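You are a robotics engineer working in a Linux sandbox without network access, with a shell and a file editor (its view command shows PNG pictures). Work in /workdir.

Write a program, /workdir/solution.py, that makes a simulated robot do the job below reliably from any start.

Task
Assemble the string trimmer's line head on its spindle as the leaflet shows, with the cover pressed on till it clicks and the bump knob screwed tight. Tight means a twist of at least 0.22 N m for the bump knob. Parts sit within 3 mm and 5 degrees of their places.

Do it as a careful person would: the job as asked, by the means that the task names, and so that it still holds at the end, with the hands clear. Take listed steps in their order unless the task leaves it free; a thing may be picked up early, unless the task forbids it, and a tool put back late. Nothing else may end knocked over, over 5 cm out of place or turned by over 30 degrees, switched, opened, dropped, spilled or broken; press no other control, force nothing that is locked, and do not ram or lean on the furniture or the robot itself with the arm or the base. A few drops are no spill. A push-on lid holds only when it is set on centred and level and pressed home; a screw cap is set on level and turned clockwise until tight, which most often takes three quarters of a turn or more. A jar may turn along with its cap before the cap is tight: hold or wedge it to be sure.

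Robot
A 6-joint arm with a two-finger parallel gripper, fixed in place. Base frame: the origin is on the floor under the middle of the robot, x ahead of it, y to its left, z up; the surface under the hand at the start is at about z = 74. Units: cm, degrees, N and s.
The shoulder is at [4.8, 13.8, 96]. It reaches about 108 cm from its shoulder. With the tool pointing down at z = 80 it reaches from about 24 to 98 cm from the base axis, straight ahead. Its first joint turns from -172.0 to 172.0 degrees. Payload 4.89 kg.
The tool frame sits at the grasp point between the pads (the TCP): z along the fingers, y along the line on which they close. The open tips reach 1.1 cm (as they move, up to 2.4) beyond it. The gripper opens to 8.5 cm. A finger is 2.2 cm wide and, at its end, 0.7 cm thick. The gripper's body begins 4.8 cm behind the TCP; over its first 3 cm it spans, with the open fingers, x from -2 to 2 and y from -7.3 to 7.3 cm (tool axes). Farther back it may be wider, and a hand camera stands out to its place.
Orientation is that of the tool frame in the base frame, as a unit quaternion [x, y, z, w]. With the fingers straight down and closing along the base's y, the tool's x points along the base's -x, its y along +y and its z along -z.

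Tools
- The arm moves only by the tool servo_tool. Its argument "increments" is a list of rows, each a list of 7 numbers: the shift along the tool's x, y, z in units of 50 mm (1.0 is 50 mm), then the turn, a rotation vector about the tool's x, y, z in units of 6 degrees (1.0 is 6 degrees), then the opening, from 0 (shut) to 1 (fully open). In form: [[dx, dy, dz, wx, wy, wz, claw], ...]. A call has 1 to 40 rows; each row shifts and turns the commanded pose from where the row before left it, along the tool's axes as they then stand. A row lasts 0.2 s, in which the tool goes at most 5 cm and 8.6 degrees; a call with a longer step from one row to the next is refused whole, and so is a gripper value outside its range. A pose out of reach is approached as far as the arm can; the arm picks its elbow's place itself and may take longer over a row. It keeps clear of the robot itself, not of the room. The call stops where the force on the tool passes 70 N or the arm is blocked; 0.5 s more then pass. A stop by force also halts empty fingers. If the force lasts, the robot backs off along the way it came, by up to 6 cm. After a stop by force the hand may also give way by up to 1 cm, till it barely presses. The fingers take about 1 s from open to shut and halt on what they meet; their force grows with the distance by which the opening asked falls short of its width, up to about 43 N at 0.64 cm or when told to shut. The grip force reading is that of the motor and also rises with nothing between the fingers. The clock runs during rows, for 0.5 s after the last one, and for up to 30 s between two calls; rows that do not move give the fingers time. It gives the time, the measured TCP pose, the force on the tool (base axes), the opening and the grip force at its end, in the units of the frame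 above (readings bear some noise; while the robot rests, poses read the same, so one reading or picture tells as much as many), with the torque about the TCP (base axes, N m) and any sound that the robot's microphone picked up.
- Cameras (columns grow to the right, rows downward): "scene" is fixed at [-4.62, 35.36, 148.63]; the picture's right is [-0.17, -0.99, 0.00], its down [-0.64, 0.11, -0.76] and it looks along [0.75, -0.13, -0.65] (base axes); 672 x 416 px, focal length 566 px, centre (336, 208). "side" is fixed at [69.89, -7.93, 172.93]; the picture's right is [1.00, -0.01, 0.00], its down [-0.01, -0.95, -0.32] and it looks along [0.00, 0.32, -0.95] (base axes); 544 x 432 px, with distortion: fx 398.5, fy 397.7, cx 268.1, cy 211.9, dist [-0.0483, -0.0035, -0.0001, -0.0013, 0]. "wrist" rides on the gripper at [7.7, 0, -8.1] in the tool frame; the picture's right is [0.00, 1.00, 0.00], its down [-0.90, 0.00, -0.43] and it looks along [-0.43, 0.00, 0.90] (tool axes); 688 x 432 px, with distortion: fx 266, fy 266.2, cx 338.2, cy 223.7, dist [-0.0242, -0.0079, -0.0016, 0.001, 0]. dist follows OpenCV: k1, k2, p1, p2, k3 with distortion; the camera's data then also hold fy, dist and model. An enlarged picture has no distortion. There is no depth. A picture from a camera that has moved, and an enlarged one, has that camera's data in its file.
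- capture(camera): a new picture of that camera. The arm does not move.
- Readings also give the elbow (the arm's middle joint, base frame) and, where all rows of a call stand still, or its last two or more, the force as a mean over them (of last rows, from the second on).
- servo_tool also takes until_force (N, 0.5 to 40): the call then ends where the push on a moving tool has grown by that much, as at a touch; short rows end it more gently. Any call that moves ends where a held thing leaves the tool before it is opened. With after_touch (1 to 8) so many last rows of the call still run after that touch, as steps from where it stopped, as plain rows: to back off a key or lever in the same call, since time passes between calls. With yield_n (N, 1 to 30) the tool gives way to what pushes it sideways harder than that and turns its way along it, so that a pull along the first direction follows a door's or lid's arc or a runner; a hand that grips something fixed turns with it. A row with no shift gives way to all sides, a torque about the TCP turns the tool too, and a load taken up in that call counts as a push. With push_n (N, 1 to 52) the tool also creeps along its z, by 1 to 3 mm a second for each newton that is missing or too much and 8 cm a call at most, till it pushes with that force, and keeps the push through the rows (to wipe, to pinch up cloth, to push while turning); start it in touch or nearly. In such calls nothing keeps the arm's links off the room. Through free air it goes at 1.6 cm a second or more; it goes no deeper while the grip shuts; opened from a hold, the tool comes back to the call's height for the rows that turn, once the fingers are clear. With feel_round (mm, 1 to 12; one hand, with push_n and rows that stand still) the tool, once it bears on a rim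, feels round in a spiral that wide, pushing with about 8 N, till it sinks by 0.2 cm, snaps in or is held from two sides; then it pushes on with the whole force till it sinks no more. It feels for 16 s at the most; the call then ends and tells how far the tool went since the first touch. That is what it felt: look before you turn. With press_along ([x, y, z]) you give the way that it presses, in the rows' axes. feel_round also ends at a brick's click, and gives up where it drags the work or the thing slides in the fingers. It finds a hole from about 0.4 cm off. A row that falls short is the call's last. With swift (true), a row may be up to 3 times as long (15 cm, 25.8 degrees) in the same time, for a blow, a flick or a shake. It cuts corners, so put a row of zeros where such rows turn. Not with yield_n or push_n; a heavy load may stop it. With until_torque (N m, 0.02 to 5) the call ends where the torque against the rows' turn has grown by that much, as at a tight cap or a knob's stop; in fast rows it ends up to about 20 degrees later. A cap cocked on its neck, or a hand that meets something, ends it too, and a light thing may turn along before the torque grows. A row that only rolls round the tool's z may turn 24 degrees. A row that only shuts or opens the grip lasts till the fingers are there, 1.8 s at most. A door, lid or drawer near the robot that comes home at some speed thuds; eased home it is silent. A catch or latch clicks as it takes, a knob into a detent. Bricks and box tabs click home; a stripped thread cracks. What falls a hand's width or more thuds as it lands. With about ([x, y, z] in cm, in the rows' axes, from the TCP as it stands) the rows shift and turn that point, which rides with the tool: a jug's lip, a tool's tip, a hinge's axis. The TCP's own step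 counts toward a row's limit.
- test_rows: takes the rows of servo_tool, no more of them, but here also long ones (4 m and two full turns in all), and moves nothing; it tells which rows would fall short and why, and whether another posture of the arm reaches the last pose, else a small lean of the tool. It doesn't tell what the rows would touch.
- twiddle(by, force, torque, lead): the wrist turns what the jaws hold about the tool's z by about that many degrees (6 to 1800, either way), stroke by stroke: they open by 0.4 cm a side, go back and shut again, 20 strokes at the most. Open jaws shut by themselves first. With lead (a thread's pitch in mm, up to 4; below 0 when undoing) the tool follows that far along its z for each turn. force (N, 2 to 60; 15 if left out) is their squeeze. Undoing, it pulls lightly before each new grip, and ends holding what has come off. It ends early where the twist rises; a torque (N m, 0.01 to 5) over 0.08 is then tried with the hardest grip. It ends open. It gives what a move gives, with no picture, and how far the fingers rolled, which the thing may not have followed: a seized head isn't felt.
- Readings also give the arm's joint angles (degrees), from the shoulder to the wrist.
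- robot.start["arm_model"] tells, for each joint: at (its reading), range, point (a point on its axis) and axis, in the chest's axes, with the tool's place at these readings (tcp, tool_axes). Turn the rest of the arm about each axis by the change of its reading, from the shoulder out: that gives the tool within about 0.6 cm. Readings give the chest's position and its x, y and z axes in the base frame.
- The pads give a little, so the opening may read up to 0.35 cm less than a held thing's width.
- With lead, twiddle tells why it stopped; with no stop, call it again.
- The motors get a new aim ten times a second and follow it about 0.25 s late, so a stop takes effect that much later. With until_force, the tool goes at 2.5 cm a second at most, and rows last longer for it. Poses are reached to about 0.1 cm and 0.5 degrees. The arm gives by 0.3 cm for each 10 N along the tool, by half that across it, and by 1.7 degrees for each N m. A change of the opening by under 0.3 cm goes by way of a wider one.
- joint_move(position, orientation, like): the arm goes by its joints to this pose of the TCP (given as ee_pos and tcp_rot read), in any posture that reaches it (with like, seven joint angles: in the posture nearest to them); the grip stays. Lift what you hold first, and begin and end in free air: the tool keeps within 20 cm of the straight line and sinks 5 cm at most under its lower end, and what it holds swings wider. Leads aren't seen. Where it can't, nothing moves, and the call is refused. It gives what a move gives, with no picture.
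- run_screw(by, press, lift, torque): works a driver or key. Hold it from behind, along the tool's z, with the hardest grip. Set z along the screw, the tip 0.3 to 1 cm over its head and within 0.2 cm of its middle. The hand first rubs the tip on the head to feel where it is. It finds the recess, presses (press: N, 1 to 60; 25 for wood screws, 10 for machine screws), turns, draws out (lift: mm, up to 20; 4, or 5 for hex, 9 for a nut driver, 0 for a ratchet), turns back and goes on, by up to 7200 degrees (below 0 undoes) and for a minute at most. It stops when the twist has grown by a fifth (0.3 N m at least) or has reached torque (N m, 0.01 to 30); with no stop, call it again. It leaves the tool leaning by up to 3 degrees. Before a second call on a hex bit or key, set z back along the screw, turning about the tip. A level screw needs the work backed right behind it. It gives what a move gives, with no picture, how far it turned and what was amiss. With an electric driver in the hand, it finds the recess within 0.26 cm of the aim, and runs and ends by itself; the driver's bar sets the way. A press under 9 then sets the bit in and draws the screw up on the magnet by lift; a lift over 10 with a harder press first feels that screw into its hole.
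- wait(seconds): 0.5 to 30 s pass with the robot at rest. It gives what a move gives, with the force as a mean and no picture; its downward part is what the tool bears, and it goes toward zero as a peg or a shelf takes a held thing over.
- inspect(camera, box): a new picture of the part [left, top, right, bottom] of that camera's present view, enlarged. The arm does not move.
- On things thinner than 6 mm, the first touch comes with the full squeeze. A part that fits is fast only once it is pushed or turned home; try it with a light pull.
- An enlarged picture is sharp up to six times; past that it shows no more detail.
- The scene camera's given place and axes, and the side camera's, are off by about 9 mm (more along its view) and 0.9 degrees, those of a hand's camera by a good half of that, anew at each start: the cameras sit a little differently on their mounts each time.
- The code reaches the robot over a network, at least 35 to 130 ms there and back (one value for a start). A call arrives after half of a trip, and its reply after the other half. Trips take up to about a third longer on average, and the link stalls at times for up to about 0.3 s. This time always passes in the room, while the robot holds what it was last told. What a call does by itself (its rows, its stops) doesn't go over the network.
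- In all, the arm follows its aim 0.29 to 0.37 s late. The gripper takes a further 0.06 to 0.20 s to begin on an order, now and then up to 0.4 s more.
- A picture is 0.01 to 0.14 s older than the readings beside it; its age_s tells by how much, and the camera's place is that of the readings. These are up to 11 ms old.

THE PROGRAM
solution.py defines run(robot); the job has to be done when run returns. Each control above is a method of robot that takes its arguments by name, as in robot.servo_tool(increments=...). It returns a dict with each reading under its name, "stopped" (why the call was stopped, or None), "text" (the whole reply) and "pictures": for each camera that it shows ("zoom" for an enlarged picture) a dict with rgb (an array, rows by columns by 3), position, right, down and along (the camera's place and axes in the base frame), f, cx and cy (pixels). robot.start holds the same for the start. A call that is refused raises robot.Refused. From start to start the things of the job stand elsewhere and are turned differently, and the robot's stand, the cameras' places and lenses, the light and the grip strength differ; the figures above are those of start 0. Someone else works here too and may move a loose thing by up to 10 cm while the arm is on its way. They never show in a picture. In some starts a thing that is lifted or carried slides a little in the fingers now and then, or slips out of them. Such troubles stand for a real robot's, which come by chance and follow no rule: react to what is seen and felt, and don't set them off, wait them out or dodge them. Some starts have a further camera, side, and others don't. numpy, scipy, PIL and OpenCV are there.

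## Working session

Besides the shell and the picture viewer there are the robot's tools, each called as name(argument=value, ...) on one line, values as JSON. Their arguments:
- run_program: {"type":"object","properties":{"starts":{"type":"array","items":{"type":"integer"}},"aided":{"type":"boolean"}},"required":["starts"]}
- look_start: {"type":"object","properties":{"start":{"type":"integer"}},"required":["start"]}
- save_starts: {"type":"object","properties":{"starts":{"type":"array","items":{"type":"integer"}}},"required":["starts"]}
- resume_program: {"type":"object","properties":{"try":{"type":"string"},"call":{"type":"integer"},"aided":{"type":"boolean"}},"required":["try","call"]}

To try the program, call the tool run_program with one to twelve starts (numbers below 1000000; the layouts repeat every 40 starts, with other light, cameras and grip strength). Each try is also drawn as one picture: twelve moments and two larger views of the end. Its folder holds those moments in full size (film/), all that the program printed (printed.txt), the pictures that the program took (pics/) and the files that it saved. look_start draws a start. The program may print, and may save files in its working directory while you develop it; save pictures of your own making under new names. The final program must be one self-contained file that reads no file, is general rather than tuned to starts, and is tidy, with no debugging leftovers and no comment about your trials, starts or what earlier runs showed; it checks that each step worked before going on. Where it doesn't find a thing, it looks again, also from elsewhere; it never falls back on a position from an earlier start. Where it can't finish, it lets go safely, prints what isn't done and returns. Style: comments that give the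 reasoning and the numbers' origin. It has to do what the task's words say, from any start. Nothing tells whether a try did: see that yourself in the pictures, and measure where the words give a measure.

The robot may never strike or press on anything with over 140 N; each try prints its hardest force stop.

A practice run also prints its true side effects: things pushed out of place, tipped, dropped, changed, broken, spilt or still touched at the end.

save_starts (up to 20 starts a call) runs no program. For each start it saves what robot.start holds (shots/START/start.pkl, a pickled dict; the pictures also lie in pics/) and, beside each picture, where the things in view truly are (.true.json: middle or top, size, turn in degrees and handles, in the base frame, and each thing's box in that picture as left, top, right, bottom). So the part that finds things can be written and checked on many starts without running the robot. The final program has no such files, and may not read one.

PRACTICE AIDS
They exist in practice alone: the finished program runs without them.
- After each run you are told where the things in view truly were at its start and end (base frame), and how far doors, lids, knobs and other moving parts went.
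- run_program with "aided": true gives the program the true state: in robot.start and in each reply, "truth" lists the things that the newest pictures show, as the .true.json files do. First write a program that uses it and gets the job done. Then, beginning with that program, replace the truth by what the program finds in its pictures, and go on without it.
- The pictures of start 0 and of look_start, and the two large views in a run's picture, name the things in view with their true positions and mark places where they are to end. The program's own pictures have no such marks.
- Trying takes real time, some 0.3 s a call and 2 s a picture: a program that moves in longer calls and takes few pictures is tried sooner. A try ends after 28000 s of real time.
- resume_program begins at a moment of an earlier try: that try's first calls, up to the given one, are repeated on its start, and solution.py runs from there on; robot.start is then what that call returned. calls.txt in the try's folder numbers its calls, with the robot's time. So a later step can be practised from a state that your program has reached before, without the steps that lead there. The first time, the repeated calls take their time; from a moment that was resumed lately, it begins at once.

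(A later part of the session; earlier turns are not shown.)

```bash
cd /workdir && ls -la . src tools && cat src/10_head.py src/20_shapes.py
```

```text
.:
total 44
drwxr-xr-x  9 agent agent 4096 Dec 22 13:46 .
drwxr-xr-x 22 root  root  4096 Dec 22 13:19 ..
drwxr-xr-x  2 agent agent 4096 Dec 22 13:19 pics
drwxr-xr-x 10 agent agent 4096 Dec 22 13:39 runs
drwxr-xr-x 42 agent agent 4096 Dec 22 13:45 shots
-rw-r--r--  1 agent agent 4378 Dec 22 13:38 solution.py
drwxr-xr-x  2 agent agent 4096 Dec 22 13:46 src
drwxr-xr-x  3 agent agent 4096 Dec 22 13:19 start0
drwxr-xr-x  2 agent agent 4096 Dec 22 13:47 tmp
drwxr-xr-x  2 agent agent 4096 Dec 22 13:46 tools

src:
total 44
drwxr-xr-x 2 agent agent 4096 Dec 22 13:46 .
drwxr-xr-x 9 agent agent 4096 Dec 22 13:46 ..
-rw-r--r-- 1 agent agent 2664 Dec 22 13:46 10_head.py
-rw-r--r-- 1 agent agent 7101 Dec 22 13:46 20_shapes.py
-rw-r--r-- 1 agent agent 8441 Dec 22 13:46 30_view.py
-rw-r--r-- 1 agent agent 1649 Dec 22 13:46 35_find.py
-rw-r--r-- 1 agent agent 5065 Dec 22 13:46 40_arm.py

tools:
total 56
drwxr-xr-x 2 agent agent 4096 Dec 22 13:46 .
drwxr-xr-x 9 agent agent 4096 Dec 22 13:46 ..
-rw-r--r-- 1 agent agent 3556 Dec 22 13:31 base.py
-rw-r--r-- 1 agent agent 1361 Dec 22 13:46 lib.py
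-rw-r--r-- 1 agent agent 1919 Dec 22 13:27 m_fix.py
-rw-r--r-- 1 agent agent 2461 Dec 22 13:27 m_fix2.py
-rw-r--r-- 1 agent agent 1992 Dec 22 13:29 m_fix3.py
-rw-r--r-- 1 agent agent 4464 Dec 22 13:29 m_parts.py
-rw-r--r-- 1 agent agent 1003 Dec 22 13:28 m_step.py
-rw-r--r-- 1 agent agent  742 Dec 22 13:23 mont.py
-rw-r--r-- 1 agent agent  676 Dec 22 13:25 showlog.py
-rw-r--r-- 1 agent agent  698 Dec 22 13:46 t_plate.py
-rw-r--r-- 1 agent agent 4070 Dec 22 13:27 vis.py
"""Assemble the string trimmer's bump-feed line head on its spindle.

The leaflet's order is: housing (its two floor holes on the drive pins), two
eyelets (down the grooved slots), spring, spool, cover (pressed till it snaps)
and bump knob (screwed tight).

The fits leave about 0.6 mm of play, while the hand camera sits some 5 mm off
its given place. So the camera is first calibrated on the fixture. After that
each part is located by fitting a wire model to the edges in enlarged pictures:
on the bench, again in the fingers, and once more where it was put.

Units are cm, degrees, N and N m. A pose is a 4 x 4 matrix in the base frame.
The sizes of the parts were measured by such edge fits on close-up pictures.
"""
import cv2
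import numpy as np
from scipy import ndimage
from scipy.optimize import least_squares
from scipy.spatial.transform import Rotation

BENCH_Z = 74.0      # as given; the calibration refines it
FULL_OPEN = 8.5
UP = np.array([0.0, 0.0, 1.0])


class Setback(Exception):
    """A step did not work out. The hand is free and it may be tried again."""


# ---------------------------------------------------------------- geometry

def turn(axis, degrees):
    out = np.eye(4)
    out[:3, :3] = Rotation.from_euler(axis, degrees, degrees=True).as_matrix()
    return out


def shift(x=0.0, y=0.0, z=0.0):
    out = np.eye(4)
    out[:3, 3] = x, y, z
    return out


def upright(x, y, z, yaw=0.0):
    return shift(x, y, z) @ turn("z", yaw)


def nudge(six):
    """The pose for a shift and a rotation vector (radians)."""
    out = shift(*six[:3])
    out[:3, :3] = Rotation.from_rotvec(six[3:6]).as_matrix()
    return out


def inverse(pose):
    return np.linalg.inv(pose)


def apply(pose, points):
    return np.asarray(points, float) @ pose[:3, :3].T + pose[:3, 3]


def rotvec(pose):
    return Rotation.from_matrix(pose[:3, :3]).as_rotvec()


def yaw_of(pose):
    return np.degrees(np.arctan2(pose[1, 0], pose[0, 0]))


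def tilt_of(pose):
    return np.degrees(np.arccos(np.clip(pose[2, 2], -1, 1)))


def apart(a, b):
    """Level distance between the origins of two poses."""
    return np.linalg.norm(a[:2, 3] - b[:2, 3])


def blend(a, b, share):
    out = a @ nudge(np.r_[0, 0, 0, share * rotvec(inverse(a) @ b)])
    out[:3, 3] += share * (b[:3, 3] - a[:3, 3])
    return out


def wrap(degrees):
    return (degrees + 180) % 360 - 180


def unit(vectors):
    return vectors / (np.linalg.norm(vectors, axis=-1, keepdims=True) + 1e-12)


def fingers_down(heading, lean=0.0):
    """Tool orientation whose camera faces `heading`; a lean swings the fingers that way."""
    return turn("z", heading) @ turn("y", 180 - lean)


# ------------------------------------------------------------------ shapes

def arc(radius, z, count, start=0.0, end=360.0, middle=(0.0, 0.0)):
    """Samples of a level circular edge, as rows of point and tangent."""
    a = np.radians(start + (end - start) * (np.arange(count) + 0.5) / count)
    return np.c_[middle[0] + radius * np.cos(a), middle[1] + radius * np.sin(a),
                 np.full(count, z), -np.sin(a), np.cos(a), np.zeros(count)]


def line(a, b, count):
    """Samples of a straight edge, as rows of point and tangent."""
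    a, b = np.array(a, float), np.array(b, float)
    along = (np.arange(count)[:, None] + 1) / (count + 1)
    return np.c_[a + along * (b - a), np.tile(unit(b - a), (count, 1))]


class Shape:
    """A rigid thing: solids that hide and collide, and edges that show in pictures.

    rings are (inner radius, outer radius, low z, high z), boxes (low corner, high
    corner). barrels (radius, low z, high z, samples) and the dome (radius, z, rise)
    are curved faces, whose outline depends on the point of view.
    """

    def __init__(self, rings=(), boxes=(), edges=(), barrels=(), dome=None):
        self.rings, self.boxes = list(rings), np.array(boxes, float).reshape(-1, 2, 3)
        self.edges, self.barrels, self.dome = list(edges), barrels, dome

    def outline(self, eye):
        """The edge samples that can be seen from `eye` (in the shape's frame)."""
        found = list(self.edges)
        bearing, distance = np.arctan2(eye[1], eye[0]), np.hypot(eye[0], eye[1])
        for radius, low, high, count in self.barrels:
            if distance > 1.3 * radius:
                for a in bearing + np.arccos(radius / distance) * np.array([1, -1]):
                    x, y = radius * np.cos(a), radius * np.sin(a)
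                    found.append(line((x, y, low), (x, y, high), count))
        if self.dome:
            # A squashed sphere: take the outline on the unit sphere and squash it back.
            radius, z, rise = self.dome
            size = np.array([radius, radius, rise])
            seen_from = (eye - z * UP) / size
            near = 1 / np.linalg.norm(seen_from)
            facing = Rotation.align_vectors([seen_from * near], [UP])[0]
            rim = arc(np.sqrt(1 - near ** 2), near, 48)
            rim = np.c_[facing.apply(rim[:, :3]) * size + z * UP, facing.apply(rim[:, 3:]) * size]
            found.append(rim[rim[:, 2] > z + 0.25 * rise])
        found = np.vstack(found)
        return found[~self.hides(found[:, :3], eye)]

    def hides(self, points, eye, grown=-0.02):
        """Whether the solids cut the sight lines; shrunk a hair, so as to spare own edges."""
        ray = eye - points + 1e-9
        hidden = np.zeros(len(points), bool)
        for low, high in self.boxes:
            a, b = (low - grown - points) / ray, (high + grown - points) / ray
            enter, leave = np.minimum(a, b).max(1), np.maximum(a, b).min(1)
            hidden |= np.maximum(enter, 0) < np.minimum(leave, 1)
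        closest = -(points[:, :2] * ray[:, :2]).sum(1) / (ray[:, :2] ** 2).sum(1)
        for inner, outer, low, high in self.rings:
            a, b = ((z - points[:, 2]) / ray[:, 2] for z in (low - grown, high + grown))
            enter, leave = np.maximum(np.minimum(a, b), 0), np.minimum(np.maximum(a, b), 1)
            first, last, least = (np.linalg.norm((points + t[:, None] * ray)[:, :2], axis=1)
                                  for t in (enter, leave, np.clip(closest, enter, leave)))
            hidden |= ((enter < leave) & (least < outer + grown)
                       & (np.maximum(first, last) > inner - grown))
        return hidden

    def distance(self, points):
        """How far each point is from the solids (below 0 inside)."""
        radial = np.c_[np.linalg.norm(points[:, :2], axis=1), points[:, 2]]
        beyond = [np.maximum(low - points, points - high) for low, high in self.boxes]
        beyond += [np.maximum((inner or -outer, low) - radial, radial - (outer, high))
                   for inner, outer, low, high in self.rings]
        return np.min([np.linalg.norm(np.maximum(d, 0), axis=1) + np.minimum(d.max(1), 0)
                       for d in beyond], axis=0)


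SIDES = (1, -1)
CORNERS = [(s, t) for s in SIDES for t in SIDES]

# The fixture's frame lies on the bench under the spindle. x runs along the plate
# towards the clamp and the leaflet; the two drive pins lie on that axis.
DISC_Z, SPINDLE_Z = 5.0, 10.85
PLATE_FRONT, PLATE_BACK, PLATE_SIDE, PLATE_Z = -5.5, 15.0, 7.0, 0.6


class Fixture(Shape):
    def __init__(self):
        super().__init__(
            rings=[(0, 2.5, 0, 4.5), (0, 3.0, 4.5, 4.95), (0, 0.4, 4.95, SPINDLE_Z - 0.25)],
            boxes=[((PLATE_FRONT, -PLATE_SIDE, 0), (PLATE_BACK, PLATE_SIDE, PLATE_Z)),
                   ((2, -1.8, 0), (16.5, 1.8, 4.4)), ((9.5, -3.4, 0), (13, 3.4, 4.9))],
            edges=[arc(0.3, SPINDLE_Z, 12)], barrels=[(0.4, DISC_Z + 0.3, 9.3, 12)])

    def outline(self, eye):
        """Of a thin side's two edges only the one against the background is sharp."""
        found = []
        for x, facing in ((PLATE_FRONT, eye[0] < PLATE_FRONT), (PLATE_BACK, eye[0] > PLATE_BACK)):
            z = 0 if facing else PLATE_Z
            found.append(line((x, -PLATE_SIDE, z), (x, PLATE_SIDE, z), 20))
        for side in SIDES:
            y, z = side * PLATE_SIDE, 0 if side * eye[1] > PLATE_SIDE else PLATE_Z
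            found.append(line((PLATE_FRONT, y, z), (PLATE_BACK, y, z), 28))
        screws = [(0.35, 0.9, 6, (x, side * 5.8)) for x in (-4.3, 13.8) for side in SIDES]
        for radius, z, count, middle in screws + [(3.0, 4.95, 50, (0, 0))]:
            to_eye = eye[:2] - middle
            bearing = np.degrees(np.arctan2(to_eye[1], to_eye[0]))
            near = np.degrees(np.arccos(min(1, radius / np.linalg.norm(to_eye))))
            found.append(arc(radius, z, count, bearing + near, bearing + 360 - near, middle))
        found = np.vstack(found)
        return np.vstack([found[~self.hides(found[:, :3], eye)], super().outline(eye)])


FIXTURE = Fixture()


def tip_reach(opening):
    """How far the tips reach beyond the TCP: they swing on 5.75 cm links (1.1 to 2.4 cm)."""
    return np.sqrt(5.75 ** 2 - (opening / 2 - 0.55) ** 2) - 3.32


def hand_shape(opening):
    """Boxes round the pads, finger backs, knuckles, links, body and camera (tool frame)."""
    y, tip = opening / 2, tip_reach(opening)
    half = [((-1.1, y, tip - 3.8), (1.1, y + 0.75, tip)),
            ((-0.8, y + 0.7, tip - 4.5), (0.8, y + 1.45, tip - 0.8)),
            ((-1.95, y + 0.1, tip - 5.8), (1.95, y + 1.5, tip - 3.8)),
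            ((-1.4, y + 1.5, tip - 5.8), (1.4, y + 3.2, tip - 4.4)),
            ((-1.95, min(y + 0.1, 1.9), -4.8), (1.95, min(y + 4.0, 7.4), tip - 5.8))]
    mirrored = [((a[0], -b[1], a[2]), (b[0], -a[1], b[2])) for a, b in half]
    return Shape(boxes=half + mirrored + [((-2, -7.3, -9.5), (2, 7.3, -4.8)),
                                          ((-4, -4, -20), (4, 4, -7.8)),
                                          ((4, -2.4, -13), (10.8, 2.4, -7.1))])
```

```bash
cd /workdir && cat src/30_view.py src/35_find.py src/40_arm.py tools/lib.py
```

```text
# ---------------------------------------------------------------- pictures

class View:
    """One picture with its camera.

    `mount` corrects the given camera: a shift, a rotation vector and a relative error of
    the focal length. `screens` are (shape, pose) pairs known to stand in the line of sight.
    """

    def __init__(self, picture, mount=np.zeros(7), screens=()):
        self.rgb = picture["rgb"]
        self.size = np.array(self.rgb.shape[1::-1])
        self.given = shift(*picture["position"])
        axes = np.array([picture["right"], picture["down"], picture["along"]]).T
        self.given[:3, :3] = Rotation.from_matrix(axes).as_matrix()
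        self.given_focal = np.array([picture["f"], picture.get("fy", picture["f"])])
        self.centre = np.array([picture["cx"], picture["cy"]]) - 0.5
        self.bulge = picture.get("dist", [0.0])[0]
        self.screens = list(screens)
        self.smooth = cv2.GaussianBlur(self.rgb.astype(np.float32), (0, 0), 0.8)
        self.remount(mount)

    def remount(self, mount):
        self.pose = self.given @ nudge(mount)
        self.focal = self.given_focal * (1 + mount[6])
        self.eye = self.pose[:3, 3]

    def project(self, points):
        local = (np.asarray(points) - self.eye) @ self.pose[:3, :3]
        flat = local[..., :2] / np.maximum(local[..., 2:], 0.1)
        if self.bulge:      # only whole pictures have it, and they serve rough searches only
            flat = flat * (1 + self.bulge * np.minimum((flat ** 2).sum(-1, keepdims=True), 2.5))
        return flat * self.focal + self.centre

    def on_level(self, pixel, z):
        """Where the sight line through a pixel of an enlarged picture meets a height."""
        ray = self.pose[:3, :3] @ np.r_[(pixel - self.centre) / self.focal, 1]
        return self.eye + ray * (z - self.eye[2]) / ray[2]

    def pixels_per_cm(self, point):
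        return self.focal[0] / ((point - self.eye) @ self.pose[:3, 2])

    def shows(self, points):
        """Which points fall inside the picture and behind no screen."""
        pixels = self.project(points)
        shown = ((pixels > 3) & (pixels < self.size - 4)).all(1)
        for shape, pose in self.screens:
            back = inverse(pose)
            shown &= ~shape.hides(apply(back, points), apply(back, self.eye), grown=0.03)
        return shown

    def sample(self, image, pixels):
        return cv2.remap(image, pixels.astype(np.float32), None, cv2.INTER_LINEAR,
                         borderMode=cv2.BORDER_REPLICATE)

    def outline(self, shape, pose):
        """Visible edge points (shape's frame), their pixels and their normals in the picture."""
        edges = shape.outline(apply(inverse(pose), self.eye))
        edges = edges[self.shows(apply(pose, edges[:, :3]))]
        pixels = self.project(apply(pose, edges[:, :3]))
        along = unit(self.project(apply(pose, edges[:, :3] + 0.01 * edges[:, 3:])) - pixels)
        return edges[:, :3], pixels, along[:, ::-1] * (-1, 1)

    def trace(self, shape, pose, reach):
        """Seek each model edge within `reach` pixels across it.

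        Gives the model points, the normals, the pixels found and the colour step there.
        """
        points, pixels, normals = self.outline(shape, pose)
        if not len(points):
            return points, normals, pixels, np.zeros(0)
        steps = np.arange(-np.ceil(reach) - 1, np.ceil(reach) + 1.1, 0.5)
        across = pixels[:, None] + steps[:, None] * normals[:, None]
        along = (normals[:, ::-1] * (1, -1))[:, None]
        colour = np.mean([self.sample(self.smooth, across + k * along) for k in range(-2, 3)], 0)
        slope = np.linalg.norm(colour[:, 2:] - colour[:, :-2], axis=2)
        before, here, after = slope[:, :-2], slope[:, 1:-1], slope[:, 2:]
        steps = steps[2:-2]
        # The root keeps a faint edge in the right place ahead of a strong one beside it.
        merit = np.sqrt(here) * (here >= before) * (here > after) * np.exp(-(steps / reach) ** 2)
        best = np.arange(len(points)), merit.argmax(1)
        a, b, c = before[best], here[best], after[best]
        offset = steps[best[1]] + 0.5 * np.clip(0.5 * (a - c) / (a - 2 * b + c - 1e-6), -1, 1)
        return points, normals, pixels + offset[:, None] * normals, b * (merit[best] > 0)

    def edge_maps(self, scale):
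        """For 12 directions of the normal: how surely such an edge lies within a pixel (0..1)."""
        small = cv2.resize(self.smooth, None, fx=scale, fy=scale, interpolation=cv2.INTER_AREA)
        gx, gy = (cv2.Scharr(small, cv2.CV_32F, *order) / 32 for order in ((1, 0), (0, 1)))
        xx, yy, xy = (gx * gx).sum(2), (gy * gy).sum(2), (gx * gy).sum(2)
        strength, angle = np.sqrt(xx + yy), 0.5 * np.arctan2(2 * xy, xx - yy)
        # A soft shadow is as steep as its surroundings; a true edge stands out from them.
        around = cv2.GaussianBlur(strength, (0, 0), 2.5)
        sure = np.clip(strength / (0.8 * around + 1.5 + np.median(strength)) - 0.6, 0, 1)
        cross = cv2.getStructuringElement(cv2.MORPH_CROSS, (3, 3))
        return [cv2.dilate(sure * np.cos(angle - k * np.pi / 12) ** 16, cross) for k in range(12)]


def match(view, shape, guesses, radius, grain):
    """Slide each guessed pose up to `radius` over the picture, in steps of about `grain` cm.

    Gives the best pose, kept at its height, and the share of its outline that lies on edges.
    """
    per_cm = view.pixels_per_cm(guesses[0][:3, 3])
    scale = min(1.0, 1 / (grain * per_cm))
    span = int(np.ceil(radius * per_cm * scale))
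    maps = [np.pad(m, span + 1) for m in view.edge_maps(scale)]
    best, best_score = guesses[0], 0.0
    for guess in guesses:
        points, pixels, normals = view.outline(shape, guess)
        if len(points) < 20:
            continue
        corners = np.rint((pixels + 0.5) * scale + 0.5).astype(int)
        kinds = np.rint(np.arctan2(normals[:, 1], normals[:, 0]) * 12 / np.pi).astype(int) % 12
        score = sum(maps[k][v:v + 2 * span + 1, u:u + 2 * span + 1]
                    for (u, v), k in zip(corners, kinds)) / len(points)
        score = cv2.GaussianBlur(score, (3, 3), 0.5)
        if score.max() > best_score:
            row, column = np.unravel_index(score.argmax(), score.shape)
            middle = apply(guess, points.mean(0))
            pixel = view.project(middle) + (np.array([column, row]) - span) / scale
            best = shift(*view.on_level(pixel, middle[2]) - middle) @ guess
            best_score = score.max()
    return best, best_score


FAINTEST_EDGE = 2.5     # colour levels a pixel; the grain of the smoothed pictures stays below


def misses(view, pose, traced):
    """Pixels by which the model edges, at this pose, miss the traced ones."""
    points, normals, pixels, strength = traced
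    off = ((view.project(apply(pose, points)) - pixels) * normals).sum(1)
    return off[strength > FAINTEST_EDGE]


def refine(views, shape, pose, leeway, reaches=(0.25, 0.12, 0.06), axes=None):
    """Fit the pose to the edges, which are sought within shrinking reaches (cm).

    `leeway` gives, for the three shifts (cm) and turns (degrees) along `axes` (a pose;
    the base's axes at the shape by default), how far it may plausibly be off; 0 fixes it.
    Gives the pose and the share of the outline that was found.
    """
    axes = shift(*pose[:3, 3]) if axes is None else axes
    leeway = np.r_[leeway[:3], np.radians(leeway[3:])]
    free = np.eye(6)[leeway > 0] * leeway
    local = inverse(axes) @ pose
    change = np.zeros(len(free))

    def moved(by):
        return axes @ nudge(by @ free) @ local

    for reach in reaches:
        spans = [max(2.0, reach * view.pixels_per_cm(pose[:3, 3])) for view in views]
        traced = [view.trace(shape, moved(change), span) for view, span in zip(views, spans)]

        def residuals(by):
            at = moved(by)
            off = np.concatenate([3 * misses(view, at, edges) / span
                                  for view, edges, span in zip(views, traced, spans)])
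            return np.r_[np.sign(off) * np.sqrt(np.log1p(off ** 2)), by]    # Cauchy's loss

        change = least_squares(residuals, change, method="lm", max_nfev=200).x
    hits = sum((abs(misses(view, moved(change), edges)) < 0.6 * span).sum()
               for view, edges, span in zip(views, traced, spans))
    return moved(change), hits / max(20, sum(len(edges[0]) for edges in traced))


def plate_guesses(view):
    """Poses at which a whole picture, laid flat on the bench, shows a plate-sized green patch."""
    cell, corner = 0.5, np.array([-60.0, -115.0])       # the map spans the arm's reach
    grid = np.stack(np.mgrid[0:360, 0:460], -1) * cell + corner
    points = np.dstack([grid, np.full(grid.shape[:2], BENCH_Z + PLATE_Z)])
    pixels = view.project(points)
    red, green, blue = view.sample(view.smooth, pixels).transpose(2, 0, 1) + 4
    # Bench and walls are reddish, the robot's caps bluish, and the housing's green lacks blue.
    patch = (green > 1.12 * red) & (green > 1.03 * blue) & (blue > 0.5 * green)
    patch = (patch & ((pixels > 0) & (pixels < view.size - 1)).all(2)).astype(np.float32)
    offsets = np.stack(np.mgrid[-34:35, -34:35], -1) * cell
    half = np.array([(PLATE_BACK - PLATE_FRONT) / 2, PLATE_SIDE])
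    yaws = np.arange(0, 180, 6)
    scores = []
    for yaw in yaws:
        outside = (abs(offsets @ turn("z", yaw)[:2, :2]) - half).max(2)
        border, surround = (outside < 0) & (outside > -3), (outside > 0.5) & (outside < 3.5)
        scores.append(cv2.filter2D(patch, -1, border / border.sum() - surround / surround.sum()))
    best = np.max(scores, 0)
    guesses = []
    for i, j in np.argwhere((best == ndimage.maximum_filter(best, 31)) & (best > 0.2)):
        middle = upright(*grid[i, j], BENCH_Z, yaws[np.argmax([s[i, j] for s in scores])])
        if middle[:2, 0] @ grid[i, j] < 0:      # the spindle's end faces the robot
            middle = middle @ turn("z", 180)
        guesses.append((best[i, j], middle @ shift(-(PLATE_BACK + PLATE_FRONT) / 2)))
    return guesses


# --------------------------------------------------------------------- arm

class Arm:
    """Moves the tool to poses, by way of servo_tool's relative rows."""

    def __init__(self, robot):
        self.robot = robot
        self.heard = []
        self.note(robot.start)
        self.aim = self.pose
        self.opening = min(FULL_OPEN, self.width)
        # Link lengths from the arm's own description, measured in the plane of the arm.
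        model = robot.start["arm_model"]
        base, _, _, elbow, wrist, _, _ = np.array(model["point"])
        normal, outward = np.array(model["axis"][1]), -np.array(model["axis"][5])
        to_tool = np.array(model["tcp"]) - wrist
        self.shoulder = base + robot.start["chest position"]
        self.stretch = sum(np.linalg.norm(np.cross(link, normal))
                           for link in (elbow - base, wrist - elbow))
        self.wrist_link = to_tool @ outward
        self.tool_link = (np.array(model["tcp"]) - model["point"][5]) @ model["axis"][6]
        self.side_step = (np.array(model["point"][5]) - base) @ normal

    def note(self, reply):
        self.reply = reply
        self.pose = shift(*reply["ee_pos"])
        self.pose[:3, :3] = Rotation.from_quat(reply["tcp_rot"]).as_matrix()
        self.width = reply["gripper_width"]
        if "heard" in reply:
            self.heard.append(str(reply["heard"]))

    def bearing(self, point):
        """The first joint's angle with the wrist over this point."""
        x, y = np.asarray(point[:2]) - self.shoulder[:2]
        return np.degrees(np.arctan2(y, x) - np.arcsin(min(1, self.side_step / np.hypot(x, y))))

    def posture(self, pose):
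        """First joint, last joint and the distance from shoulder to wrist for a tool pose."""
        centre = apply(pose, (0, 0, -self.tool_link))
        first = self.bearing(centre)
        normal = turn("z", first)[:3, 1]
        inward = unit(np.cross(normal, pose[:3, 2]))
        roll = np.degrees(np.arctan2(-inward @ pose[:3, 1], inward @ pose[:3, 0]))
        wrist = centre + self.wrist_link * inward - self.side_step * normal
        return first, roll, np.linalg.norm(wrist - self.shoulder)

    def reaches(self, pose):
        """With a margin: the last joint ends at 175 degrees, and a straight elbow is slow."""
        _, roll, stretch = self.posture(pose)
        return abs(roll) < 168 and 22 < stretch < self.stretch - 1.0

    def rows(self, targets, step):
        """Rows of at most `step` cm and 7 degrees (the limit is 8.6) through the targets."""
        rows, last = [], self.aim
        for target in targets:
            # The wrist cannot roll past its end, so the heading may have to go the long way.
            (first0, roll0, _), (first1, roll1, _) = self.posture(last), self.posture(target)
            swing = (first1 - roll1) - (first0 - roll0)
            start, unswung = last, target.copy()
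            unswung[:3, :3] = (turn("z", -swing) @ target)[:3, :3]
            angle = abs(swing) + np.degrees(np.linalg.norm(rotvec(inverse(start) @ unswung)))
            length = np.linalg.norm(target[:3, 3] - start[:3, 3])
            count = int(max(length / step, angle / 7)) + 1
            for share in np.arange(1, count + 1) / count:
                pose = blend(start, unswung, share)
                pose[:3, :3] = (turn("z", share * swing) @ pose)[:3, :3]
                change = inverse(last) @ pose
                rows.append([*change[:3, 3] / 5, *np.degrees(rotvec(change)) / 6])
                last = pose
        return rows

    def send(self, rows, **options):
        """Run rows at the present opening; tells why they were cut short, or None."""
        rows = [[*map(float, row), float(self.opening / FULL_OPEN)] for row in rows]
        for first in range(0, len(rows), 40):
            self.note(self.robot.servo_tool(increments=rows[first:first + 40], **options))
            if self.reply["stopped"] or "out of reach" in self.reply["text"]:
                return self.reply["stopped"] or "out of reach"
        return None

    def move(self, *targets, step=3.5, **options):
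        """Go through the targets; tells why the move was cut short, or None."""
        rest = [] if options else [np.zeros(6)]     # the arm follows a third of a second late
        cut = self.send(self.rows(targets, step) + rest, **options)
        # Rows count from the commanded pose, which is not reported. The tool scatters by
        # 0.1 cm round it, so half of what is missed is put down to the aim; a stop resets it.
        self.aim = blend(targets[-1], self.pose, 1.0 if cut else 0.5)
        return cut

    def settle(self, target, within=0.05, tries=6):
        """Repeat a short move till the reading agrees, since single moves scatter."""
        for _ in range(tries):
            if apart(self.pose, target) < within and abs(self.pose[2, 3] - target[2, 3]) < 0.1:
                break
            self.move(target, step=1.0)

    def grip(self, opening):
        self.opening = min(opening, FULL_OPEN)
        self.send([np.zeros(6)])

import glob, sys, pickle, json, os
import numpy as np
from PIL import Image
np.set_printoptions(precision=3,suppress=True,linewidth=180)
SRC=''.join(open(f).read() for f in sorted(glob.glob('/workdir/src/[0-9]*.py')))
open('/workdir/tmp/_all.py','w').write(SRC)
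exec(compile(SRC,'/workdir/tmp/_all.py','exec'))
def shots():
    for i in sorted(int(x) for x in os.listdir('/workdir/shots')):
        s=pickle.load(open(f'/workdir/shots/{i}/start.pkl','rb')); th={}
        for f in glob.glob(f'/workdir/shots/{i}/pics/*.true.json'):
            for t in json.load(open(f))['things']: th[(t['name'],tuple(t['centre']))]=t
        yield i,s,list(th.values())
def overlay(view,items,text=''):
    im=view.rgb.copy()
    for shape,pose in items:
        for u in view.outline(shape,pose)[1]: cv2.circle(im,(int(u[0]*16),int(u[1]*16)),14,(255,0,255),-1,cv2.LINE_AA,4)
    cv2.putText(im,text,(4,22),0,0.8,(0,0,0),4); cv2.putText(im,text,(4,22),0,0.8,(0,255,255),2)
    return im
def sheet(ims,cols,w,out='/workdir/tmp/a.png'):
    ims=[cv2.resize(i,(w,int(w*i.shape[0]/i.shape[1])),interpolation=cv2.INTER_AREA) for i in ims]; h=min(max(i.shape[0] for i in ims),int(w*1.1))
    M=np.zeros((h*((len(ims)+cols-1)//cols),w*cols,3),np.uint8)
    for k,i in enumerate(ims): i=i[:h]; M[k//cols*h:k//cols*h+i.shape[0],k%cols*w:k%cols*w+w]=i
    Image.fromarray(M).save(out)
```

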